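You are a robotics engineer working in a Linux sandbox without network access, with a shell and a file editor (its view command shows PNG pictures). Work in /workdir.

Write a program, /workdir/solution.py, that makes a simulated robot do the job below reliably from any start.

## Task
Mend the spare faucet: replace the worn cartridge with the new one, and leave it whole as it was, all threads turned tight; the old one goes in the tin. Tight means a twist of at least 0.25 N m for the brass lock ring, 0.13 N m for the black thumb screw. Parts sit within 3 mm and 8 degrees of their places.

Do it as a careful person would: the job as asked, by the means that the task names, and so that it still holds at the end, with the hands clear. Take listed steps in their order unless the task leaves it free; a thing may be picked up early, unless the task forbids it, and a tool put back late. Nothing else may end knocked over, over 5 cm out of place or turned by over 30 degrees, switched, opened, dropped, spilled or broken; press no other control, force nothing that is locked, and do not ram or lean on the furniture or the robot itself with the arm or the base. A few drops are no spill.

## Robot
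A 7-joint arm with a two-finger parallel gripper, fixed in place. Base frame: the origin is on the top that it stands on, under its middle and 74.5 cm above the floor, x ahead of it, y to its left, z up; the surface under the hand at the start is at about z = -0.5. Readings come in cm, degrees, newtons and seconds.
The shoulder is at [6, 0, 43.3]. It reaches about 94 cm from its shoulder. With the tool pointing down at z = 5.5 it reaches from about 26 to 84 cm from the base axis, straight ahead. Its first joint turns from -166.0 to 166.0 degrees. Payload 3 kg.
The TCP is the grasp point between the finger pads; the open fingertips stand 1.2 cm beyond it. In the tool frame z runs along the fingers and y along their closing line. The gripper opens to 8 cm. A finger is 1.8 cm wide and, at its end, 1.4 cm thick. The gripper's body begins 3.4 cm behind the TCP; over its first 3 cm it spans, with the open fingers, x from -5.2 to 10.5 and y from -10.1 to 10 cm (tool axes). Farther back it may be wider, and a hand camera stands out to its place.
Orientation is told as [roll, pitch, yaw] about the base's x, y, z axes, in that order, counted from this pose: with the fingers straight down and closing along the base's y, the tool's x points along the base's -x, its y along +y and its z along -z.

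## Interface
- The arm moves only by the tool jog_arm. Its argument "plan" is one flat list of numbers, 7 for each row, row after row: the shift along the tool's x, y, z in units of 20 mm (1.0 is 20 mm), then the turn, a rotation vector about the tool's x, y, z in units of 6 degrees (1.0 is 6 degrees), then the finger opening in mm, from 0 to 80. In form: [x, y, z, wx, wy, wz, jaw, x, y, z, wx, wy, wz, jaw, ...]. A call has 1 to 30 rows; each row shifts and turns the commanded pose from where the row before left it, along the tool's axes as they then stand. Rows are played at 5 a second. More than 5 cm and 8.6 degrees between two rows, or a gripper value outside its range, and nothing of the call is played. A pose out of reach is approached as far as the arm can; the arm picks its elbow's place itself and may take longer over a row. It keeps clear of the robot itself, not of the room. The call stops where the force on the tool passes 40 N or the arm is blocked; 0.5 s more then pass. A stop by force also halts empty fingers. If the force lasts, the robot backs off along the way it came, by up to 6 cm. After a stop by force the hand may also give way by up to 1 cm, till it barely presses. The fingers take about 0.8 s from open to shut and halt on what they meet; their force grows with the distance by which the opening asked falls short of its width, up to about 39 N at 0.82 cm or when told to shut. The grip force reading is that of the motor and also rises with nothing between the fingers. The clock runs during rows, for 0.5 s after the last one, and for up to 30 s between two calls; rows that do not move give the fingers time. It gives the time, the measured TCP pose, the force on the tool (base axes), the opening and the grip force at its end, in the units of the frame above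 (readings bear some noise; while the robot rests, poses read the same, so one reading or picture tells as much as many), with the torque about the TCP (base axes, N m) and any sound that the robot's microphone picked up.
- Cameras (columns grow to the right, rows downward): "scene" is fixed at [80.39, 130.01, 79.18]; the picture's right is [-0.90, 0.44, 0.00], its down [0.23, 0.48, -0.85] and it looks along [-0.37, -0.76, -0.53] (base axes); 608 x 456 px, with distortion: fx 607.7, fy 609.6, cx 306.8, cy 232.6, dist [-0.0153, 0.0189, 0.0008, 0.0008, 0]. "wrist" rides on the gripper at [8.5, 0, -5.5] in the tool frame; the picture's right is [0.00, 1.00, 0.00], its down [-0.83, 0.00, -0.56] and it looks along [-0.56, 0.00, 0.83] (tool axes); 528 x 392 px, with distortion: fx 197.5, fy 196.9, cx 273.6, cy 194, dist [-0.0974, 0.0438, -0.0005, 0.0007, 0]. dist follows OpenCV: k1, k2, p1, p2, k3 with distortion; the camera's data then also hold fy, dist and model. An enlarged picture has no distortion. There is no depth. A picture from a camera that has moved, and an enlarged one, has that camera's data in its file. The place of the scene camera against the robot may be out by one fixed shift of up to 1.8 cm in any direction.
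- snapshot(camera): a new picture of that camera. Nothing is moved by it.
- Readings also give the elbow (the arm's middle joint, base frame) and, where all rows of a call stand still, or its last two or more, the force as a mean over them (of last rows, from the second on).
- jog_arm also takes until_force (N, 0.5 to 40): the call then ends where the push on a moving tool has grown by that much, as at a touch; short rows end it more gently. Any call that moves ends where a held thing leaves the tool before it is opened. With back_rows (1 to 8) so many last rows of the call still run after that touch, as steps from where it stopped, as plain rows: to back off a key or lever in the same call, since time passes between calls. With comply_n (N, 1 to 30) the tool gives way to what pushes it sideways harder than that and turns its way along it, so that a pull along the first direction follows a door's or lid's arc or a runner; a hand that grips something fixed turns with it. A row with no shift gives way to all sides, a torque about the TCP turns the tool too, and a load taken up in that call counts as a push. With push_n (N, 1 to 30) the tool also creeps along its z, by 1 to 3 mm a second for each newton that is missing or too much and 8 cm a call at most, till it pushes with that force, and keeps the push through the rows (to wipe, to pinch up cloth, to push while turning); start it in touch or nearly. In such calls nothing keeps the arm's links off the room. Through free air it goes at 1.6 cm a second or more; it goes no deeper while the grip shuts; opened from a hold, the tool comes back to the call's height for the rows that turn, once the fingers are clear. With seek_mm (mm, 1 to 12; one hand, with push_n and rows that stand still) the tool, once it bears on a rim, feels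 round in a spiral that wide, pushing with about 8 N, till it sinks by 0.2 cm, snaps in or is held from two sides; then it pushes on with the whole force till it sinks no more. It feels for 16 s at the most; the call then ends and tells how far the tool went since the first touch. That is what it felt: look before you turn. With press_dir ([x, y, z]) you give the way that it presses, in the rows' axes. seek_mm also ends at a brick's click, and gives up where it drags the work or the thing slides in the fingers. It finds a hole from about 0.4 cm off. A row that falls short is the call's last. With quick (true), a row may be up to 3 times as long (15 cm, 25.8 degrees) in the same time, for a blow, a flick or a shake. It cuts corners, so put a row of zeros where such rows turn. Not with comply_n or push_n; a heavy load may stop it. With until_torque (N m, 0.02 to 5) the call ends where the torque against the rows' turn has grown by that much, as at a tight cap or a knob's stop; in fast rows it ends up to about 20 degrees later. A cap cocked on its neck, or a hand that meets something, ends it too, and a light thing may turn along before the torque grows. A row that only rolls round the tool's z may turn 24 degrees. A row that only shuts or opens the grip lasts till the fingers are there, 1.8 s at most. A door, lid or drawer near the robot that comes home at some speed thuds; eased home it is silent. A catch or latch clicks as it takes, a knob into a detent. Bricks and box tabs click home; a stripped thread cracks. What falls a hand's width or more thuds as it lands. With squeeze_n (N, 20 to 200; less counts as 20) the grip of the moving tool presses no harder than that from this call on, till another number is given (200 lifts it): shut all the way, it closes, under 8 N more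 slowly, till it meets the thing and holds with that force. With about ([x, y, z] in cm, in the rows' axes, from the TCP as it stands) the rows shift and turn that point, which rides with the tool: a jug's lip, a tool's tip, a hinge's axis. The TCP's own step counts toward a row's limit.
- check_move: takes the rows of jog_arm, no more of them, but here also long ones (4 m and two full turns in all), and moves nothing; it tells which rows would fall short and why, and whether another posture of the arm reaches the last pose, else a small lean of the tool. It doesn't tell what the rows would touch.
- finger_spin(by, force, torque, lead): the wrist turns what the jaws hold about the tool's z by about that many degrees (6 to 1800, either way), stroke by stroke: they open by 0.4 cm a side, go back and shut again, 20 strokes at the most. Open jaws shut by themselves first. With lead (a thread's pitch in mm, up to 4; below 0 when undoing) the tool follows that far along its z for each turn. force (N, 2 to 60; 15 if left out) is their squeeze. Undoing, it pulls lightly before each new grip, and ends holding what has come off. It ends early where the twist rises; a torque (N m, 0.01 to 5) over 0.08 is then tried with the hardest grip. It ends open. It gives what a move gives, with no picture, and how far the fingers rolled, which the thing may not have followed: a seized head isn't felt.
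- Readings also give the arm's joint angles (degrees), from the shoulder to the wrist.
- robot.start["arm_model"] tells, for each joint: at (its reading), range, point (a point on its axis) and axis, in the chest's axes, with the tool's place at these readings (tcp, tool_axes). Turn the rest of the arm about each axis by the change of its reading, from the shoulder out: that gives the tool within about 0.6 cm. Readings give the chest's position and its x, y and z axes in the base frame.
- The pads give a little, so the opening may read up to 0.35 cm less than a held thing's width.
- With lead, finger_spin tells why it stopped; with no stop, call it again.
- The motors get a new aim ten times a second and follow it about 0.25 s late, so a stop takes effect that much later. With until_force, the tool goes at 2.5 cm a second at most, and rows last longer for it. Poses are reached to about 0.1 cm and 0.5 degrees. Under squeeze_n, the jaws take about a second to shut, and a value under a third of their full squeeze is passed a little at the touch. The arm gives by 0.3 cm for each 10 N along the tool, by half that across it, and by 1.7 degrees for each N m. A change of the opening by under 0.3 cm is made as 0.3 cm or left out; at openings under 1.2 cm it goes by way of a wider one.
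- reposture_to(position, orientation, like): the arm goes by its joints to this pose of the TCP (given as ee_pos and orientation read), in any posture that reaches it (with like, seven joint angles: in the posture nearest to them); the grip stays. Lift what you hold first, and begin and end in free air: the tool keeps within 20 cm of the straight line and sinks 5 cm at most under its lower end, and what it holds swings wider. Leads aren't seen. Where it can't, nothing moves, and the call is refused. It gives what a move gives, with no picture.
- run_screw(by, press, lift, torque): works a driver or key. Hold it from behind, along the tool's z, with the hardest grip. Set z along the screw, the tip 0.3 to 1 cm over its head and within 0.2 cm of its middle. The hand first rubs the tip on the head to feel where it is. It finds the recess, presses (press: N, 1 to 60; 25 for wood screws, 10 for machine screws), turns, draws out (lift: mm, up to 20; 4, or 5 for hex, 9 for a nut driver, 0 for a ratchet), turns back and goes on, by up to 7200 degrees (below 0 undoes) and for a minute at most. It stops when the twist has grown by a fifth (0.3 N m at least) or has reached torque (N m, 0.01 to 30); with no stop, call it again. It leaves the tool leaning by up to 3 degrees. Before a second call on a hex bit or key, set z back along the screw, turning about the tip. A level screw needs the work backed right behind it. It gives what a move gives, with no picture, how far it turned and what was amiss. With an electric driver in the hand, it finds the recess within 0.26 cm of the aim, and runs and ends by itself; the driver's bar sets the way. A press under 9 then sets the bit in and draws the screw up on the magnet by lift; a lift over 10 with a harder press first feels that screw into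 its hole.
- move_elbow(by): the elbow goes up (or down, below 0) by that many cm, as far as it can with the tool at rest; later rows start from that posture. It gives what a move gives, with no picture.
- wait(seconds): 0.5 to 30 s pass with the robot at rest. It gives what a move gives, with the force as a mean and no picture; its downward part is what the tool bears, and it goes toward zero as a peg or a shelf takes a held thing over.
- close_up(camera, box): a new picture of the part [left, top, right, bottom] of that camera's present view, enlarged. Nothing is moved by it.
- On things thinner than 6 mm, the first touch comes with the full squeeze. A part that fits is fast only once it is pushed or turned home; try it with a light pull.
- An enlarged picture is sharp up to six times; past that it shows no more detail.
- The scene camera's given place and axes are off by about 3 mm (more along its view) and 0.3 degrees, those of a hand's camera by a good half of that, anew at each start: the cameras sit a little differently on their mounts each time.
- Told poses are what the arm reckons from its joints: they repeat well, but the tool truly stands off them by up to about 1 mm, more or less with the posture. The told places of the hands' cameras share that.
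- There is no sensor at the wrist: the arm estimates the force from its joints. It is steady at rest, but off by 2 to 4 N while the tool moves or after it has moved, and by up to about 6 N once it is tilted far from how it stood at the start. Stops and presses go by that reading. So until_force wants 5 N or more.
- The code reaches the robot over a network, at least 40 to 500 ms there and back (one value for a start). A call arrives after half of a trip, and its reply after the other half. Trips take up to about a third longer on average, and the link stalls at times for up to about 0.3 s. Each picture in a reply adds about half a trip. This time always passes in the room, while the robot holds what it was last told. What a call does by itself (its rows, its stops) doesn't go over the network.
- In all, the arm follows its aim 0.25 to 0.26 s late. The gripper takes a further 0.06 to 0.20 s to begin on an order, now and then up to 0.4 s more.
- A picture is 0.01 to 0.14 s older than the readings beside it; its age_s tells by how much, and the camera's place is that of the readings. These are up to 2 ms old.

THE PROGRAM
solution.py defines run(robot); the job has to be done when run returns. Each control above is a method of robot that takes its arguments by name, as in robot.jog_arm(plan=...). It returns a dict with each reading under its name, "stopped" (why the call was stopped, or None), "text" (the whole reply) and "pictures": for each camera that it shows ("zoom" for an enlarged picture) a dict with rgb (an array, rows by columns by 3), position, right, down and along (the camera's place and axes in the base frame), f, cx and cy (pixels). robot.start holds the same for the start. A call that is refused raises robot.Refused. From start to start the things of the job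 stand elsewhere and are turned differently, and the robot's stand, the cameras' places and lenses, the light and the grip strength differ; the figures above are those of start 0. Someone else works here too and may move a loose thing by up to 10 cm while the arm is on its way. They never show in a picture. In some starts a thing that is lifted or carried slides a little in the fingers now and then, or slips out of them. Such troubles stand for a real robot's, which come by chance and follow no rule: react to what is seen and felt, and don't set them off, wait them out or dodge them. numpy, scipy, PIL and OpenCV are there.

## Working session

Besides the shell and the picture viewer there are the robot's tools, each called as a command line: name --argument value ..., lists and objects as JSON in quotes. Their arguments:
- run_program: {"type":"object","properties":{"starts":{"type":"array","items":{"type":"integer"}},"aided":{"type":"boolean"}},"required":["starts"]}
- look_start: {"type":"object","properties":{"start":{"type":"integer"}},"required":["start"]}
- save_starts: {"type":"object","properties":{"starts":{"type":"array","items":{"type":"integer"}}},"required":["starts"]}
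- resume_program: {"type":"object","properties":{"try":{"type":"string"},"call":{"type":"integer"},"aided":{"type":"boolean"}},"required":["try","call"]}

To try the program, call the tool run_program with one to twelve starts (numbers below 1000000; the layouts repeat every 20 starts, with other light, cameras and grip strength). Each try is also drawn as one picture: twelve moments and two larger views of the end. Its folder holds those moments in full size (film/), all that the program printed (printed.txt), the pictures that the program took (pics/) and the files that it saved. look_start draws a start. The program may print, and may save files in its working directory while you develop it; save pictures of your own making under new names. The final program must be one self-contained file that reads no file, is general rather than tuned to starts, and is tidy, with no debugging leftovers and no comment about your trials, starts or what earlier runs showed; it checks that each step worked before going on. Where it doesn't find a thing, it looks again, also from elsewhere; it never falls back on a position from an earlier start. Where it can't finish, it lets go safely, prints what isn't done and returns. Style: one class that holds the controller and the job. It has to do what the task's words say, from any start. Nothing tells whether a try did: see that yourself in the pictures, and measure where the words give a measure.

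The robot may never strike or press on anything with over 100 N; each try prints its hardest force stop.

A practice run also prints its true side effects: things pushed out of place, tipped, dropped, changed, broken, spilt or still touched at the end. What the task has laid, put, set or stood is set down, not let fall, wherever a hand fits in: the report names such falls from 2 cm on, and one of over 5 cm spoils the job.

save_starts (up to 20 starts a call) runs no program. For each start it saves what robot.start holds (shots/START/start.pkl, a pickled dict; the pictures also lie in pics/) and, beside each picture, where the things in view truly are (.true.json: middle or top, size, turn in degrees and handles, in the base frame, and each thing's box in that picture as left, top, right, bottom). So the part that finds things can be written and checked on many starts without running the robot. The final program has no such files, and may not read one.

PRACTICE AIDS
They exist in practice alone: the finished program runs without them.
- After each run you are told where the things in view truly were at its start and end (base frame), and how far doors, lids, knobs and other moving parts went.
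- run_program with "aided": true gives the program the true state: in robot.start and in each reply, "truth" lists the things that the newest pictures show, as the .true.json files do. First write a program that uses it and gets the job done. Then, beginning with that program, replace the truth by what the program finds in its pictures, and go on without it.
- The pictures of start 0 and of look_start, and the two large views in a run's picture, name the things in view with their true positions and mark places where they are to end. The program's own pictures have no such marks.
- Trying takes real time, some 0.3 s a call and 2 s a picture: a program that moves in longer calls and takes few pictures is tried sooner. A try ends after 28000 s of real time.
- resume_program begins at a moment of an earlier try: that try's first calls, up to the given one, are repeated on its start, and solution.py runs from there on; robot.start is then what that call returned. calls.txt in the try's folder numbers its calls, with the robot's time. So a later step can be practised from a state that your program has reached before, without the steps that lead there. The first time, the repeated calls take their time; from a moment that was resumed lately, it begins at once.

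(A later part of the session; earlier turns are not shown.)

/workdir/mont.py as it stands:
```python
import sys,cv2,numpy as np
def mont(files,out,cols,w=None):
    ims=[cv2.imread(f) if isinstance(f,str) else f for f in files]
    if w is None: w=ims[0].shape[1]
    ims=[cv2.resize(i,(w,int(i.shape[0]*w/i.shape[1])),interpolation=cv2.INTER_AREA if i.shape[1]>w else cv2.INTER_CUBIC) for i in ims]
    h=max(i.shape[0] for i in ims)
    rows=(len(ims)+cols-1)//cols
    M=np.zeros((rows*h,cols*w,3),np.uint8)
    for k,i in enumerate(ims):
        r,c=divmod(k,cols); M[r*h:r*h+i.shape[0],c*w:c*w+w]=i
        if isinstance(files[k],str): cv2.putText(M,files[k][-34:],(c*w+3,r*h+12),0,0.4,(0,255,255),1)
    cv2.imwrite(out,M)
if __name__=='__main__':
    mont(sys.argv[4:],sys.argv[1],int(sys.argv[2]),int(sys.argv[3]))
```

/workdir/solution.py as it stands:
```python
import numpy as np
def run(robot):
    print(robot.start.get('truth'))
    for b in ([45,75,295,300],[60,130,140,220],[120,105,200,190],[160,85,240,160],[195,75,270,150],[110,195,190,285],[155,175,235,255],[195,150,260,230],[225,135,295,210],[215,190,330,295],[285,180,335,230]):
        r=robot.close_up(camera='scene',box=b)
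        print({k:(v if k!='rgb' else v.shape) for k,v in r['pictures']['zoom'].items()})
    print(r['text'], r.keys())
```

run_program --starts '[1]' --aided true

```text
start 1: the program ran to its end; ended at 7 s after 11 calls; force stops 0; side effects: none; picture: runs/002_start1/film.png
truly, at the start (base frame, cm): new cartridge middle [21.2, 30.7, 3.5], turned -32.0 degrees; tap lever middle [21.1, 47.2, 13.1], turned -101.0 degrees; chrome dome middle [24.3, 46.5, 10.2], turned -101.0 degrees; black thumb screw middle [24.3, 46.5, 13.7], turned 116.0 degrees; scrap top [19.2, 69.1, 0.3], turned -101.0 degrees; spare faucet middle [21.2, 47.1, 4.9], turned -101.0 degrees; tap parts board middle [19.0, 47.6, -0.5], turned -101.0 degrees; tin middle [19.2, 69.1, 1.1], turned -101.0 degrees
truly, at the end (base frame, cm): new cartridge middle [21.2, 30.7, 3.5], turned -32.0 degrees; tap lever middle [21.1, 47.2, 13.1], turned -101.0 degrees; chrome dome middle [24.3, 46.5, 10.2], turned -101.0 degrees; black thumb screw middle [24.3, 46.5, 13.7], turned 116.0 degrees; scrap top [19.2, 69.1, 0.3], turned -101.0 degrees; spare faucet middle [21.2, 47.1, 4.9], turned -101.0 degrees; tap parts board middle [19.0, 47.6, -0.5], turned -101.0 degrees; tin middle [19.2, 69.1, 1.1], turned -101.0 degrees
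 'age_s': 0.025, 'rgb': (454, 608, 3)}
{'position': array([ -7.42, 111.1 ,  70.25]), 'right': array([-0.9397, -0.3419,  0.    ]), 'down': array([-0.2226,  0.6119, -0.7589]), 'along': array([ 0.2595, -0.7132, -0.6512]), 'f': 2922.9, 'cx': 1089.5, 'cy': 681.3, 'age_s': 0.033, 'rgb': (454, 608, 3)}
{'position': array([ -7.42, 111.1 ,  70.25]), 'right': array([-0.9397, -0.3419,  0.    ]), 'down': array([-0.2226,  0.6119, -0.7589]), 'along': array([ 0.2595, -0.7132, -0.6512]), 'f': 3311.5, 'cx': 951.6, 'cy': 892.7, 'age_s': 0.051, 'rgb': (454, 608, 3)}
{'position': array([ -7.42, 111.1 ,  70.25]), 'right': array([-0.9397, -0.3419,  0.    ]), 'down': array([-0.2226,  0.6119, -0.7589]), 'along': array([ 0.2595, -0.7132, -0.6512]), 'f': 3311.5, 'cx': 754.3, 'cy': 952.6, 'age_s': 0.046, 'rgb': (454, 608, 3)}
{'position': array([ -7.42, 111.1 ,  70.25]), 'right': array([-0.9397, -0.3419,  0.    ]), 'down': array([-0.2226,  0.6119, -0.7589]), 'along': array([ 0.2595, -0.7132, -0.6512]), 'f': 2767.2, 'cx': 1098.0, 'cy': 190.1, 'age_s': 0.054, 'rgb': (454, 608, 3)}
{'position': array([ -7.42, 111.1 ,  70.25]), 'right': array([-0.9397, -0.3419,  0.    ]), 'down': array([-0.2226,  0.6119, -0.7589]), 'along': array([ 0.2595, -0.7132, -0.6512]), 'f': 3113.1, 'cx': 940.7, 'cy': 327.1, 'age_s': 0.036, 'rgb': (454, 608, 3)}
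{'position': array([ -7.42, 111.1 ,  70.25]), 'right': array([-0.9397, -0.3419,  0.    ]), 'down': array([-0.2226,  0.6119, -0.7589]), 'along': array([ 0.2595, -0.7132, -0.6512]), 'f': 3113.1, 'cx': 755.5, 'cy': 468.9, 'age_s': 0.04, 'rgb': (454, 608, 3)}
{'position': array([ -7.42, 111.1 ,  70.25]), 'right': array([-0.9397, -0.3419,  0.    ]), 'down': array([-0.2226,  0.6119, -0.7589]), 'along': array([ 0.2595, -0.7132, -0.6512]), 'f': 3322.5, 'cx': 588.2, 'cy': 591.1, 'age_s': 0.025, 'rgb': (454, 608, 3)}
{'position': array([ -7.42, 111.1 ,  70.25]), 'right': array([-0.9397, -0.3419,  0.    ]), 'down': array([-0.2226,  0.6119, -0.7589]), 'along': array([ 0.2595, -0.7132, -0.6512]), 'f': 2374.7, 'cx': 452.9, 'cy': 184.3, 'age_s': 0.043, 'rgb': (454, 608, 3)}
{'position': array([ -7.42, 111.1 ,  70.25]), 'right': array([-0.9397, -0.3419,  0.    ]), 'down': array([-0.2226,  0.6119, -0.7589]), 'along': array([ 0.2595, -0.7132, -0.6512]), 'f': 4989.3, 'cx': 274.5, 'cy': 477.7, 'age_s': 0.051, 'rgb': (454, 608, 3)}
9.11 times; it has an f, cx and cy of its own dict_keys(['stopped', 'text', '9.11 times; it has an f, cx and cy of its own', 'truth', 'pictures'])
```

```bash
cd /workdir; ls runs/002_start1 runs/002_start1/pics; cat runs/002_start1/calls.txt; python3 mont.py m1.png 3 608 $(ls runs/002_start1/pics/*zoom*.png)
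```

```text
runs/002_start1:
calls.txt
film
film.png
pics
printed.txt
solution.py

runs/002_start1/pics:
000_scene.json
000_scene.png
000_wrist.json
000_wrist.png
001_zoom.json
001_zoom.png
002_zoom.json
002_zoom.png
003_zoom.json
003_zoom.png
004_zoom.json
004_zoom.png
005_zoom.json
005_zoom.png
006_zoom.json
006_zoom.png
007_zoom.json
007_zoom.png
008_zoom.json
008_zoom.png
009_zoom.json
009_zoom.png
011_zoom.json
011_zoom.png
012_zoom.json
012_zoom.png
1 0.3 s close_up
2 0.9 s close_up
3 1.6 s close_up
4 2.2 s close_up
5 2.9 s close_up
6 3.5 s close_up
7 4.2 s close_up
8 4.9 s close_up
9 5.5 s close_up
10 6.2 s close_up
11 6.8 s close_up
```

View /workdir/m1.png

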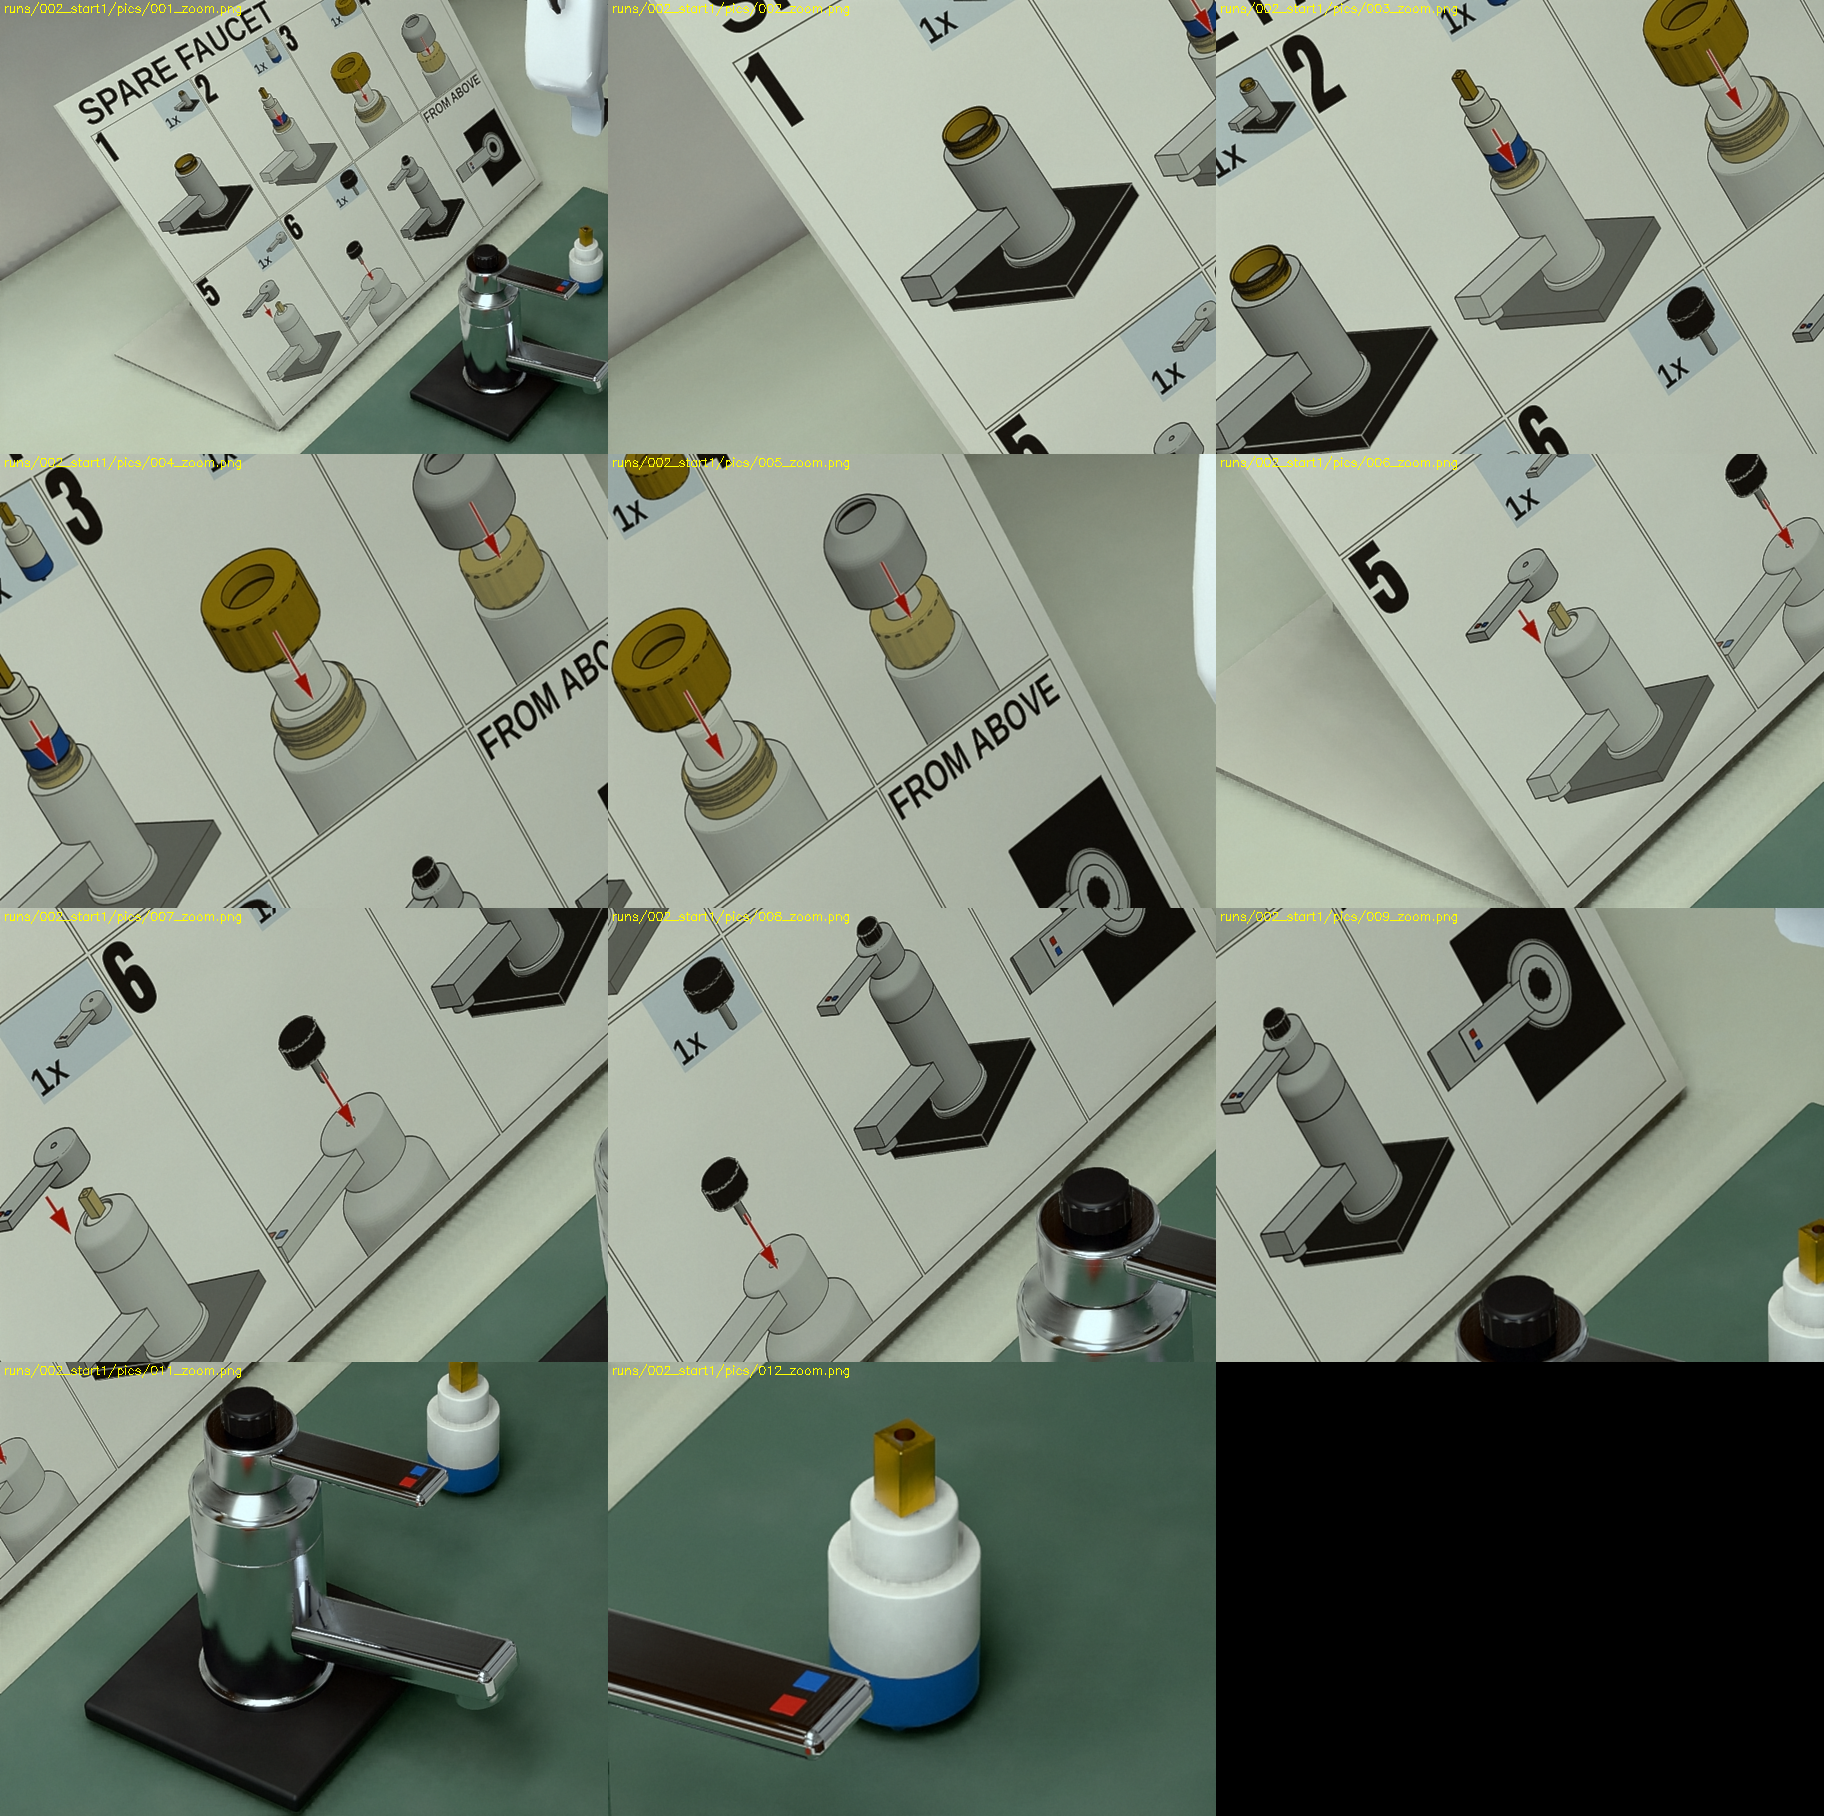

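```bash
cd /workdir; mkdir -p dev; cat > dev/base.py <<'E'
import numpy as np, cv2, pickle
from scipy.spatial.transform import Rotation as Rot, Slerp
DOWN = np.diag([-1.0, 1.0, -1.0])
def rz(a): return Rot.from_euler('z', a, degrees=True).as_matrix()
def ry(a): return Rot.from_euler('y', a, degrees=True).as_matrix()
def tool(yaw, pitch=0): return rz(yaw) @ ry(pitch) @ DOWN
class B:
    def __init__(s, robot):
        s.r = robot; s.T = {}; s.take(robot.start); s.jaw = 80
    def take(s, r, tag=None):
        if 'ee_pos' in r:
            s.last = r
            s.p = np.array(r['ee_pos']); s.R = Rot.from_euler('xyz', r['orientation'], degrees=True).as_matrix() @ DOWN
        for t in (r.get('truth') or []):
            s.T[t['name']] = t
        if tag: print(tag, '|', ' ; '.join(l for l in r['text'].split('\n') if not l.startswith(('chest', 'elbow'))), '| pics', list(r.get('pictures', {})))
        return r
    def rows(s, p, R, step=3.5, turn=8.0):
        d = np.asarray(p, float) - s.p
        w = Rot.from_matrix(s.R.T @ R).as_rotvec(degrees=True)
        n = max(1, int(np.ceil(max(np.linalg.norm(d) / step, np.linalg.norm(w) / turn))))
        out = []; Q = s.R
        for i in range(n):
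            out.append([*(Q.T @ d / n / 2), *(w / n / 6), s.jaw])
            Q = Q @ Rot.from_rotvec(w / n, degrees=True).as_matrix()
        return out
    def jog(s, rows, tag='jog', **k):
        return s.take(s.r.jog_arm(plan=[float(v) for r in rows for v in r], **k), tag)
    def move(s, p, R=None, step=3.5, tag='move', **k):
        R = s.R if R is None else R
        rows = s.rows(p, R, step)
        for i in range(0, len(rows), 30):
            r = s.jog(rows[i:i + 30], f'{tag} {np.round(p,2)}', **k)
            if r['stopped']: break
        return r
    def grip(s, mm, **k):
        s.jaw = mm
        return s.jog([[0] * 6 + [mm]], f'grip {mm}', **k)
    def px(s, cam, P):
        d = np.asarray(P, float) - cam['position']
        x, y = d @ cam['right'] / (d @ cam['along']), d @ cam['down'] / (d @ cam['along'])
        k = cam['dist']; r2 = x * x + y * y; g = 1 + k[0] * r2 + k[1] * r2 * r2
        return np.array([cam['f'] * x * g + cam['cx'], cam['fy'] * y * g + cam['cy']]), d @ cam['along']
    def cam(s, name):
        if not hasattr(s, 'cams'):
            s.cams = {}
        if name not in s.cams:
            c = s.take(s.r.snapshot(camera=name))['pictures'][name]
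            s.cams[name] = c
            if name == 'wrist':
                s.mount = [s.R.T @ (c['position'] - s.p)] + [s.R.T @ c[k] for k in ('right', 'down', 'along')]
        c = dict(s.cams[name])
        if name == 'wrist':
            c['position'] = s.p + s.R @ s.mount[0]
            for k, m in zip(('right', 'down', 'along'), s.mount[1:]): c[k] = s.R @ m
        return c
    def zoom(s, name, P, rad):
        c = s.cam(name); (u, v), z = s.px(c, P); h = rad * c['f'] / z
        H, W = c['rgb'].shape[:2]; w = h * W / H
        box = [max(0, u - w), max(0, v - h), min(W, u + w), min(H, v + h)]
        r = s.take(s.r.close_up(camera=name, box=[int(round(b)) for b in box]))
        return r['pictures']['zoom']
    def snap(s, name): return s.take(s.r.snapshot(camera=name))['pictures'][name]
    def tr(s, *names):
        for n, t in s.T.items():
            if any(k in n for k in names): print('   TRUE', n, t.get('centre'), t['size'], t['yaw'], t.get('tilt'), t.get('foot_top_z'))
E
cat > dev/e1.py <<'E'
def run(robot):
    b = B(robot)
    print(type(robot.start['truth']))
    sc = b.T['black thumb screw']; A = np.array(sc['centre']); top = sc['foot_top_z'][1]
    yaw = b.T['spare faucet']['yaw'] + 180
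    C = np.array(b.T['new cartridge']['centre'])
    b.move([C[0], C[1], 24], tool(yaw))
    b.move([C[0], C[1], 10], tool(yaw))
    b.snap('wrist'); b.zoom('wrist', C, 4.5)
    b.move([C[0], C[1], 24], tool(yaw))
    b.move([A[0], A[1], top + 4], tool(yaw))
    b.move([A[0], A[1], top + 4], tool(yaw))
    b.snap('wrist'); b.zoom('wrist', A, 4.5)
    b.grip(40)
    b.move([A[0], A[1], top + 0.35], tool(yaw), step=1, until_force=8)
    b.zoom('wrist', A, 3.5); b.zoom('scene', A, 4)
    b.grip(0, squeeze_n=20)
    b.zoom('wrist', A, 3.5)
    for i in range(3):
        r = b.take(robot.finger_spin(by=-720, lead=-0.7, force=20), 'spin')
        b.zoom('wrist', A, 3.5); b.zoom('scene', A, 4); b.tr('screw', 'lever', 'faucet')
        print(r.keys())
        if 'come' in r['text'] or 'came' in r['text']: break
E
cat dev/base.py dev/e1.py > solution.py
```

```text
(no output)
```

run_program --starts '[1]' --aided true

```text
start 1: the program ran to its end; ended at 132 s after 23 calls; force stops 0; side effects: bt screw is still touched; picture: runs/003_start1/film.png
truly, at the start (base frame, cm): new cartridge middle [21.2, 30.7, 3.5], turned -32.0 degrees; tap lever middle [21.1, 47.2, 13.1], turned -101.0 degrees; chrome dome middle [24.3, 46.5, 10.2], turned -101.0 degrees; black thumb screw middle [24.3, 46.5, 13.7], turned 116.0 degrees; scrap top [19.2, 69.1, 0.3], turned -101.0 degrees; spare faucet middle [21.2, 47.1, 4.9], turned -101.0 degrees; tap parts board middle [19.0, 47.6, -0.5], turned -101.0 degrees; tin middle [19.2, 69.1, 1.1], turned -101.0 degrees
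truly, at the end (base frame, cm): new cartridge middle [21.2, 30.7, 3.5], turned -32.0 degrees; tap lever middle [21.1, 47.2, 13.0], turned -101.0 degrees; chrome dome middle [24.3, 46.5, 10.2], turned -101.0 degrees; black thumb screw middle [24.3, 46.5, 14.5], turned 113.0 degrees; scrap top [19.2, 69.1, 0.3], turned -101.0 degrees; spare faucet middle [21.2, 47.1, 4.9], turned -101.0 degrees; tap parts board middle [19.0, 47.6, -0.5], turned -101.0 degrees; tap leaflet middle [46.1, 34.2, 13.0], turned -100.0 degrees; tin middle [19.2, 69.1, 1.1], turned -101.0 degrees
75, 0.11, 1.12] ; moment: [0.08, -0.1, 0.13] ; width: 4.0 ; grip_force: 0.1 ; joint angles: [89.5, 18.8, -19.3, 137.2, 14.1, 25.3, -20.6] ; joints allow a turn about the tool's z of: [160.0, -240.0] | pics []
move [24.3  46.5  15.25] | clock: 16.6 ; ee_pos: [24.25, 46.47, 15.19] ; orientation: [0.0, 0.3, 79.0] ; contact_force: [0.4, -0.6, 1.0] ; moment: [-0.01, 0.07, 0.13] ; width: 4.0 ; grip_force: 0.0 ; joint angles: [86.7, 24.5, -15.7, 135.7, 17.4, 21.8, -23.0] ; joints allow a turn about the tool's z of: [170.0, -240.0] | pics []
grip 0 | clock: 21.0 ; ee_pos: [24.25, 46.46, 15.2] ; orientation: [0.0, 0.3, 79.0] ; contact_force: [0.3, -0.6, 1.0] ; mean force: [0.33, -0.61, 1.02] ; moment: [-0.01, 0.08, 0.12] ; width: 2.02 ; grip_force: 16.2 ; joint angles: [86.7, 24.4, -15.7, 135.8, 17.4, 21.8, -23.0] ; joints allow a turn about the tool's z of: [170.0, -240.0] | pics []
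spin | clock: 72.2 ; ee_pos: [24.25, 46.53, 15.36] ; orientation: [0.5, -0.5, -100.6] ; contact_force: [0.4, 0.8, -0.1] ; mean force: [0.33, 0.77, -0.04] ; moment: [-0.03, -0.03, 0.07] ; width: 3.23 ; grip_force: 0.1 ; joint angles: [22.9, 32.0, 40.8, 133.0, -45.6, 30.0, -158.7] ; fingers rolled: -720.0 ; strokes: 5 | pics []
   TRUE tap lever [21.1, 47.2, 13.0] [3.7, 10.2, 2.7] -101.0 3 [11.3, 14.6]
   TRUE black thumb screw [24.3, 46.5, 13.8] [2.1, 2.1, 2.4] 114.0 0 [12.6, 15.0]
   TRUE spare faucet [21.2, 47.1, 4.9] [11.6, 16.8, 10.0] -101.0 0 [-0.1, 9.9]
dict_keys(['stopped', 'text', 'clock', 'ee_pos', 'orientation', 'contact_force', 'mean force', 'moment', 'width', 'grip_force', 'joint angles', 'elbow', 'chest position', 'chest axes', 'fingers rolled', 'strokes', 'truth', 'pictures'])
spin | clock: 130.2 ; ee_pos: [24.23, 46.5, 16.05] ; orientation: [0.9, 0.1, -100.5] ; contact_force: [-1.1, 1.0, -0.4] ; moment: [-0.03, -0.07, -0.15] ; width: 2.02 ; grip_force: 17.0 ; joint angles: [14.0, 35.8, 49.6, 132.7, -54.1, 34.4, -153.4] ; fingers rolled: -720.0 ; strokes: 5 ; stopped: it has come off its thread and is still held | pics []
   TRUE tap lever [21.1, 47.2, 13.0] [3.7, 10.2, 2.7] -101.0 4 [11.3, 14.7]
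   TRUE black thumb screw [24.3, 46.5, 14.5] [2.1, 2.1, 2.4] 113.0 1 [13.3, 15.7]
   TRUE spare faucet [21.2, 47.1, 4.9] [11.6, 16.8, 10.0] -101.0 0 [-0.1, 9.9]
dict_keys(['stopped', 'text', 'clock', 'ee_pos', 'orientation', 'contact_force', 'moment', 'width', 'grip_force', 'joint angles', 'elbow', 'chest position', 'chest axes', 'fingers rolled', 'strokes', 'truth', 'pictures'])
```

```bash
cd /workdir; cat runs/003_start1/printed.txt | head -8 | cut -c1-400; python3 mont.py m1.png 4 480 $(ls runs/003_start1/pics/*.png | tail -n +3)
```

```text
<class 'list'>
move [21.2 30.7 24. ] | clock: 2.8 ; ee_pos: [21.19, 30.63, 23.94] ; orientation: [0.3, 0.0, 79.3] ; contact_force: [-1.0, 1.0, 0.7] ; moment: [0.02, 0.03, 0.04] ; width: 8.0 ; grip_force: 0.0 ; joint angles: [76.0, -12.1, -14.2, 166.6, -6.3, 25.3, -11.6] ; joints allow a turn about the tool's z of: [140.0, -240.0] | pics []
move [21.2 30.7 10. ] | clock: 4.5 ; ee_pos: [21.33, 30.78, 10.06] ; orientation: [-0.2, 0.1, 79.1] ; contact_force: [-0.4, 0.1, 0.1] ; moment: [0.0, 0.17, 0.04] ; width: 8.0 ; grip_force: 0.1 ; joint angles: [66.3, 22.0, 1.8, 160.6, 18.2, -2.8, -29.3] ; joints allow a turn about the tool's z of: [190.0, -250.0] | pics []
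move [21.2 30.7 24. ] | clock: 8.2 ; ee_pos: [21.14, 30.6, 23.97] ; orientation: [-0.2, 0.0, 78.6] ; contact_force: [-0.3, 0.0, -0.4] ; moment: [0.22, 0.06, -0.07] ; width: 8.0 ; grip_force: 0.1 ; joint angles: [84.7, -12.8, -24.2, 166.5, -12.6, 25.7, -6.1] ; joints allow a turn about the tool's z of: [140.0, -240.0] | pics []
move [24.3 46.5 18.9] | clock: 10.1 ; ee_pos: [24.23, 46.57, 18.98] ; orientation: [0.3, 0.1, 79.0] ; contact_force: [0.2, -0.2, 1.1] ; moment: [0.09, 0.03, 0.14] ; width: 8.0 ; grip_force: 0.0 ; joint angles: [89.4, 18.8, -19.1, 136.8, 14.5, 26.2, -20.9] ; joints allow a turn about the tool's z of: [160.0, -240.0] | pics []
move [24.3 46.5 18.9] | clock: 11.3 ; ee_pos: [24.37, 46.49, 18.93] ; orientation: [-0.2, -0.4, 79.1] ; contact_force: [-0.7, 0.1, 1.1] ; moment: [0.07, -0.08, 0.14] ; width: 8.0 ; grip_force: 0.0 ; joint angles: [89.5, 18.8, -19.3, 137.2, 14.1, 25.2, -20.6] ; joints allow a turn about the tool's z of: [160.0, -240.0] | pics []
grip 40 | clock: 14.2 ; ee_pos: [24.37, 46.49, 18.93] ; orientation: [-0.2, -0.4, 79.0] ; contact_force: [-0.8, 0.1, 1.1] ; mean force: [-0.75, 0.11, 1.12] ; moment: [0.08, -0.1, 0.13] ; width: 4.0 ; grip_force: 0.1 ; joint angles: [89.5, 18.8, -19.3, 137.2, 14.1, 25.3, -20.6] ; joints allow a turn about the tool's z of: [160.0, -240.0] | pics []
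move [24.3  46.5  15.25] | clock: 16.6 ; ee_pos: [24.25, 46.47, 15.19] ; orientation: [0.0, 0.3, 79.0] ; contact_force: [0.4, -0.6, 1.0] ; moment: [-0.01, 0.07, 0.13] ; width: 4.0 ; grip_force: 0.0 ; joint angles: [86.7, 24.5, -15.7, 135.7, 17.4, 21.8, -23.0] ; joints allow a turn about the tool's z of: [170.0, -240.0] | pics []
```

View /workdir/m1.png

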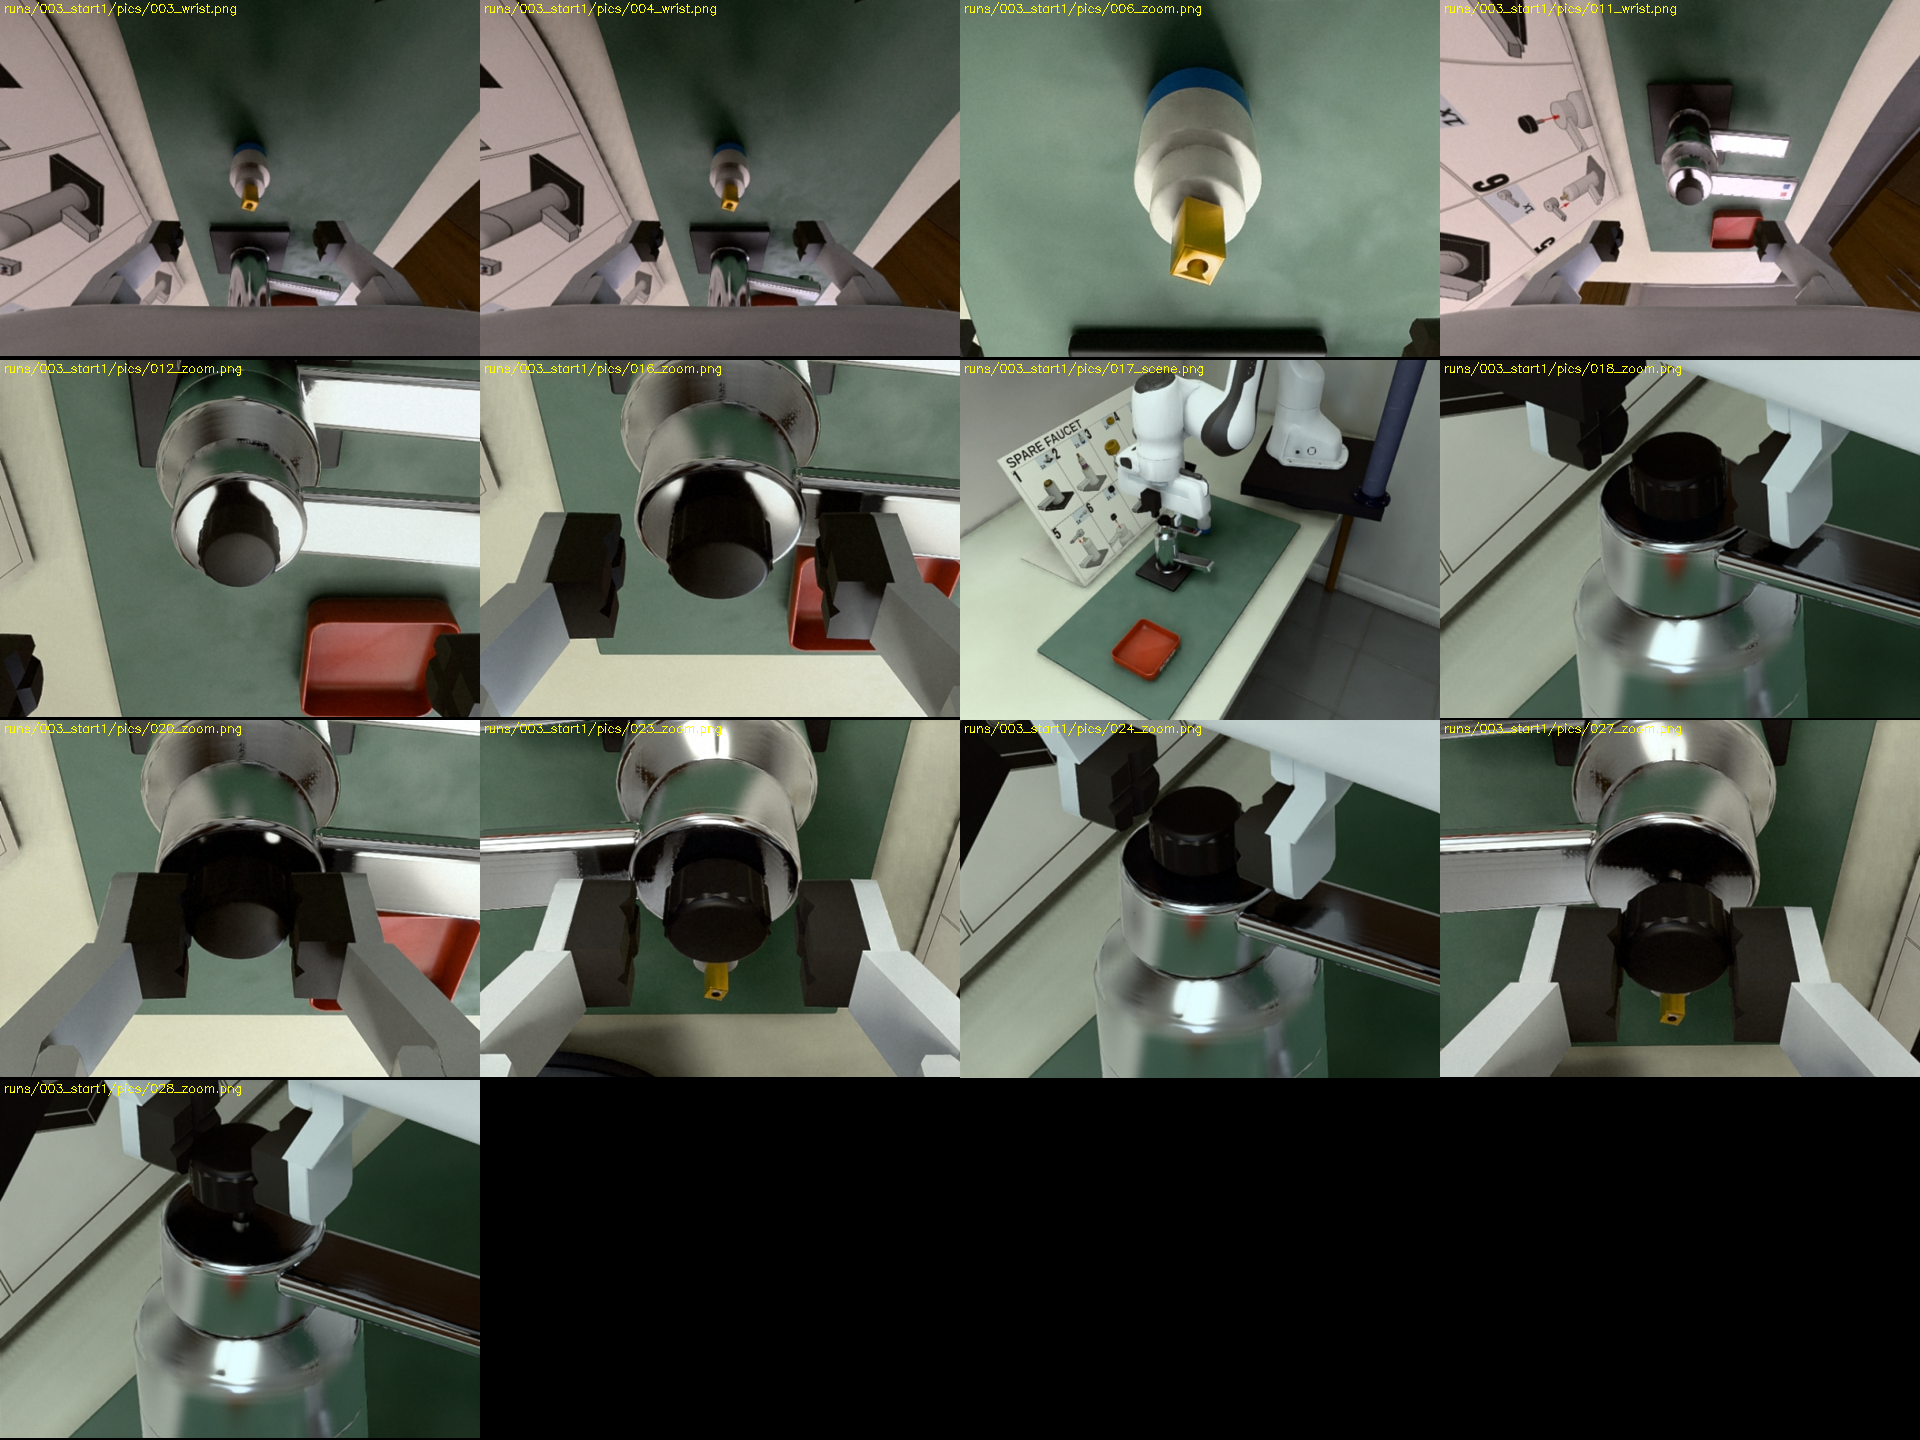

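```bash
cd /workdir; cat runs/003_start1/calls.txt | tail -5; python3 - <<'E'
import re
s=open('dev/base.py').read()
s=s.replace("""s.take(robot.start); s.jaw = 80""","""s.take(robot.start); s.jaw = 80
        if 'ee_pos' not in robot.start: s.take(robot.wait(seconds=0.5))""")
s=s.replace("""if tag: print(tag, '|', ' ; '.join(l for l in r['text'].split('\\n') if not l.startswith(('chest', 'elbow'))), '| pics', list(r.get('pictures', {})))""",
"""if tag:
            ex = {k: v for k, v in r.items() if k not in ('text','clock','ee_pos','orientation','contact_force','mean force','moment','width','grip_force','joint angles','elbow','chest position','chest axes','truth','pictures',"joints allow a turn about the tool's z of") and v is not None}
            print(f"{r['clock']:.0f}", tag, '| p', r['ee_pos'], 'o', r['orientation'], 'F', r['contact_force'], 'M', r['moment'], 'w', r['width'], r['grip_force'], ex or '')""")
open('dev/base.py','w').write(s)
E
cat > dev/e2.py <<'E'
def run(robot):
    b = B(robot); b.jaw = 0
    A = np.array([24.3, 46.5, 13.7]); yaw = 79
    b.grip(45)
    b.zoom('scene', A, 4); b.tr('screw', 'lever')
    b.move([24.3, 46.5, 20], tool(-100))
    b.move([24.3, 46.5, 20], tool(-11))
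    for i in range(3): b.take(robot.wait(seconds=1), 'wait')
    b.jog([[0]*6+[45]]*2, 'zero')
    for i in range(4): b.jog([[0.015,0,0,0,0,0,45]], 'x+.03')
    for i in range(4): b.jog([[-0.015,0,0,0,0,0,45]], 'x-.03')
    b.jog([[1,0,0,0,0,0,45]], 'x+2'); b.take(robot.wait(seconds=1), 'wait')
    b.jog([[-1,0,0,0,0,0,45]], 'x-2'); b.take(robot.wait(seconds=1), 'wait')
    b.jog([[-1,0,0,0,0,0,45]], 'x-2'); b.take(robot.wait(seconds=1), 'wait')
    b.jog([[1,0,0,0,0,0,45]], 'x+2'); b.take(robot.wait(seconds=1), 'wait')
    b.grip(55)
    b.move([24.3, 46.5, 13.6], tool(-11), until_force=8)
    b.grip(0, squeeze_n=30)
    b.zoom('wrist', A, 4.5)
    b.move(b.p + [0, 0, 4], until_force=15)
    b.zoom('scene', A + [0, 0, 2], 5); b.zoom('wrist', A + [0, 0, 2], 5); b.tr('screw', 'lever', 'cartr', 'dome', 'ring')
    print(b.last['joint angles'])
E
cat dev/base.py dev/e2.py > solution.py
```

```text
19 72.7 s close_up
20 73.3 s close_up
21 130.2 s finger_spin
22 130.7 s close_up
23 131.4 s close_up
```

resume_program --try "003_start1" --call 21 --aided true

```text
start 1: the program ran to its end; ended at 177 s after 33 calls; force stops 0; side effects: none; picture: runs/004_start1/film.png
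truly, at the start (base frame, cm): new cartridge middle [21.2, 30.7, 3.5], turned -32.0 degrees; tap lever middle [21.1, 47.2, 13.1], turned -101.0 degrees; chrome dome middle [24.3, 46.5, 10.2], turned -101.0 degrees; black thumb screw middle [24.3, 46.5, 13.7], turned 116.0 degrees; scrap top [19.2, 69.1, 0.3], turned -101.0 degrees; spare faucet middle [21.2, 47.1, 4.9], turned -101.0 degrees; tap parts board middle [19.0, 47.6, -0.5], turned -101.0 degrees; tin middle [19.2, 69.1, 1.1], turned -101.0 degrees
truly, at the end (base frame, cm): new cartridge middle [21.2, 30.7, 3.5], turned -32.0 degrees; tap lever middle [21.1, 47.2, 13.0], turned -101.0 degrees; chrome dome middle [24.3, 46.5, 10.2], turned -101.0 degrees; black thumb screw middle [24.3, 46.5, 14.0], turned 113.0 degrees; scrap top [19.2, 69.1, 0.3], turned -101.0 degrees; spare faucet middle [21.2, 47.1, 4.9], turned -101.0 degrees; tap parts board middle [19.0, 47.6, -0.5], turned -101.0 degrees; tap leaflet middle [46.1, 34.2, 13.0], turned -100.0 degrees; tin middle [19.2, 69.1, 1.1], turned -101.0 degrees
46.57, 19.95] o [0.3, 0.0, -34.0] F [0.5, 0.1, -0.1] M [0.19, 0.13, -0.02] w 4.53 0.1 
151 x-.03 | p [24.26, 46.56, 19.95] o [0.3, 0.1, -34.0] F [0.4, 0.2, -0.2] M [0.18, 0.12, -0.01] w 4.53 0.1 
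152 x-.03 | p [24.39, 46.51, 19.93] o [0.3, 0.1, -34.1] F [-0.2, -0.1, 0.3] M [0.03, 0.19, 0.03] w 4.53 0.0 
153 x-.03 | p [24.32, 46.56, 19.93] o [0.3, 0.1, -34.0] F [0.0, -0.1, 0.7] M [0.08, 0.12, 0.07] w 4.53 0.0 
154 x-.03 | p [24.32, 46.56, 19.93] o [0.3, 0.1, -34.0] F [0.0, -0.1, 0.7] M [0.07, 0.13, 0.06] w 4.53 0.1 
155 x+2 | p [22.8, 47.61, 19.92] o [0.3, 0.0, -34.1] F [2.0, -0.3, 0.0] M [0.15, 0.1, -0.03] w 4.53 0.1 
157 wait | p [22.78, 47.61, 19.93] o [0.3, 0.1, -34.1] F [1.7, -0.2, 0.0] M [0.13, 0.06, -0.05] w 4.53 0.1 
158 x-2 | p [24.32, 46.51, 19.92] o [0.3, 0.1, -34.0] F [-0.9, 1.8, 0.5] M [-0.26, 0.0, -0.03] w 4.53 0.1 
160 wait | p [24.35, 46.52, 19.92] o [0.3, 0.1, -34.0] F [-0.9, 1.9, 0.5] M [-0.25, 0.03, 0.0] w 4.53 0.0 
161 x-2 | p [24.62, 46.39, 19.94] o [0.3, 0.1, -34.0] F [-1.0, 0.4, -0.9] M [-0.09, -0.04, -0.11] w 4.53 0.0 {'out of reach, approached as far as the arm can': 'row 1 (row 1: joint 7 at its end (1 is at the shoulder); short by 1.7 cm and 0.0 degrees)'}
163 wait | p [24.63, 46.38, 19.94] o [0.3, 0.1, -34.1] F [-1.1, 0.4, -0.9] M [-0.13, -0.04, -0.12] w 4.53 0.0 
164 x+2 | p [23.02, 47.51, 19.94] o [0.3, 0.0, -34.1] F [-0.1, 0.1, -0.9] M [0.15, -0.16, -0.12] w 4.53 0.1 
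166 wait | p [23.01, 47.5, 19.94] o [0.3, 0.1, -34.1] F [-0.1, 0.1, -1.0] M [0.14, -0.16, -0.1] w 4.53 0.0 
168 grip 55 | p [23.01, 47.5, 19.94] o [0.3, 0.1, -34.1] F [0.0, 0.0, -1.0] M [0.17, -0.16, -0.1] w 5.53 0.0 
169 move [24.3 46.5 13.6] | p [23.13, 47.42, 19.4] o [0.3, 0.1, -32.5] F [-0.5, 1.3, 0.1] M [-0.16, 0.04, 0.12] w 5.53 0.0 {'out of reach, approached as far as the arm can': 'row 1 (row 1: joint 7 at its end (1 is at the shoulder); short by 1.6 cm and 6.0 degrees)'}
172 grip 0 | p [23.13, 47.42, 19.4] o [0.3, 0.1, -32.6] F [-0.5, 1.2, 0.1] M [-0.16, 0.05, 0.14] w 0.0 3.4 
176 move [23.13 47.42 23.4 ] | p [23.08, 47.36, 23.48] o [0.3, 0.1, -32.6] F [0.1, 0.1, -2.0] M [-0.12, 0.14, -0.18] w 0.0 3.5 
   TRUE new cartridge [21.2, 30.7, 3.5] [3.3, 3.3, 7.1] -32.0 0 [-0.1, 7.0]
   TRUE tap lever [21.1, 47.2, 13.0] [3.7, 10.2, 2.7] -101.0 4 [11.2, 14.7]
   TRUE chrome dome [24.3, 46.5, 10.2] [5.2, 5.2, 2.8] -101.0 0 [8.8, 11.6]
   TRUE black thumb screw [24.3, 46.5, 14.0] [2.1, 2.1, 2.4] 113.0 0 [12.8, 15.2]
[-11.2, 89.0, 90.8, 130.1, -89.0, 89.8, -208.6]
```

```bash
cd /workdir; head -14 runs/004_start1/printed.txt | cut -c1-250; python3 mont.py m1.png 4 480 $(ls runs/004_start1/pics/*zoom.png | tail -n 3)
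```

```text
132 grip 45 | p [24.22, 46.51, 16.06] o [0.9, 0.1, -100.5] F [-0.7, 1.0, -0.4] M [-0.06, -0.07, -0.17] w 4.53 0.0 
   TRUE tap lever [21.1, 47.2, 13.0] [3.7, 10.2, 2.7] -101.0 4 [11.2, 14.7]
   TRUE black thumb screw [24.3, 46.5, 14.0] [2.1, 2.1, 2.4] 113.0 0 [12.8, 15.2]
134 move [24.3 46.5 20. ] | p [24.24, 46.48, 20.07] o [0.1, -0.2, -100.0] F [0.8, 0.5, -0.4] M [0.06, 0.15, -0.08] w 4.53 0.0 
138 move [24.3 46.5 20. ] | p [24.44, 46.52, 19.95] o [0.4, 0.1, -34.0] F [0.0, 0.5, 0.2] M [0.06, 0.09, -0.04] w 4.53 0.0 {'out of reach, approached as far as the arm can': 'row 10 (row 10: joint 7 at its end (1 is at the shoulder); short by 0.0 cm 
140 wait | p [24.4, 46.52, 19.94] o [0.3, 0.1, -34.1] F [0.1, 0.4, 0.1] M [0.06, 0.1, -0.03] w 4.53 0.0 
142 wait | p [24.4, 46.53, 19.94] o [0.3, 0.1, -34.1] F [0.0, 0.5, 0.1] M [0.07, 0.09, -0.03] w 4.53 0.0 
144 wait | p [24.4, 46.52, 19.94] o [0.3, 0.1, -34.1] F [0.0, 0.5, 0.1] M [0.06, 0.09, -0.03] w 4.53 0.1 
145 zero | p [24.4, 46.53, 19.94] o [0.3, 0.1, -34.1] F [0.1, 0.5, 0.1] M [0.05, 0.09, -0.04] w 4.53 0.0 
146 x+.03 | p [24.4, 46.53, 19.94] o [0.3, 0.1, -34.1] F [0.1, 0.5, 0.1] M [0.06, 0.08, -0.02] w 4.53 0.1 
147 x+.03 | p [24.4, 46.53, 19.94] o [0.3, 0.1, -34.1] F [0.1, 0.5, 0.1] M [0.05, 0.07, -0.03] w 4.53 0.1 
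148 x+.03 | p [24.4, 46.52, 19.94] o [0.3, 0.1, -34.1] F [0.1, 0.5, 0.1] M [0.04, 0.08, -0.03] w 4.53 0.1 
149 x+.03 | p [24.25, 46.57, 19.95] o [0.3, 0.0, -34.0] F [0.5, 0.1, -0.1] M [0.19, 0.13, -0.02] w 4.53 0.1 
151 x-.03 | p [24.26, 46.56, 19.95] o [0.3, 0.1, -34.0] F [0.4, 0.2, -0.2] M [0.18, 0.12, -0.01] w 4.53 0.1 
```

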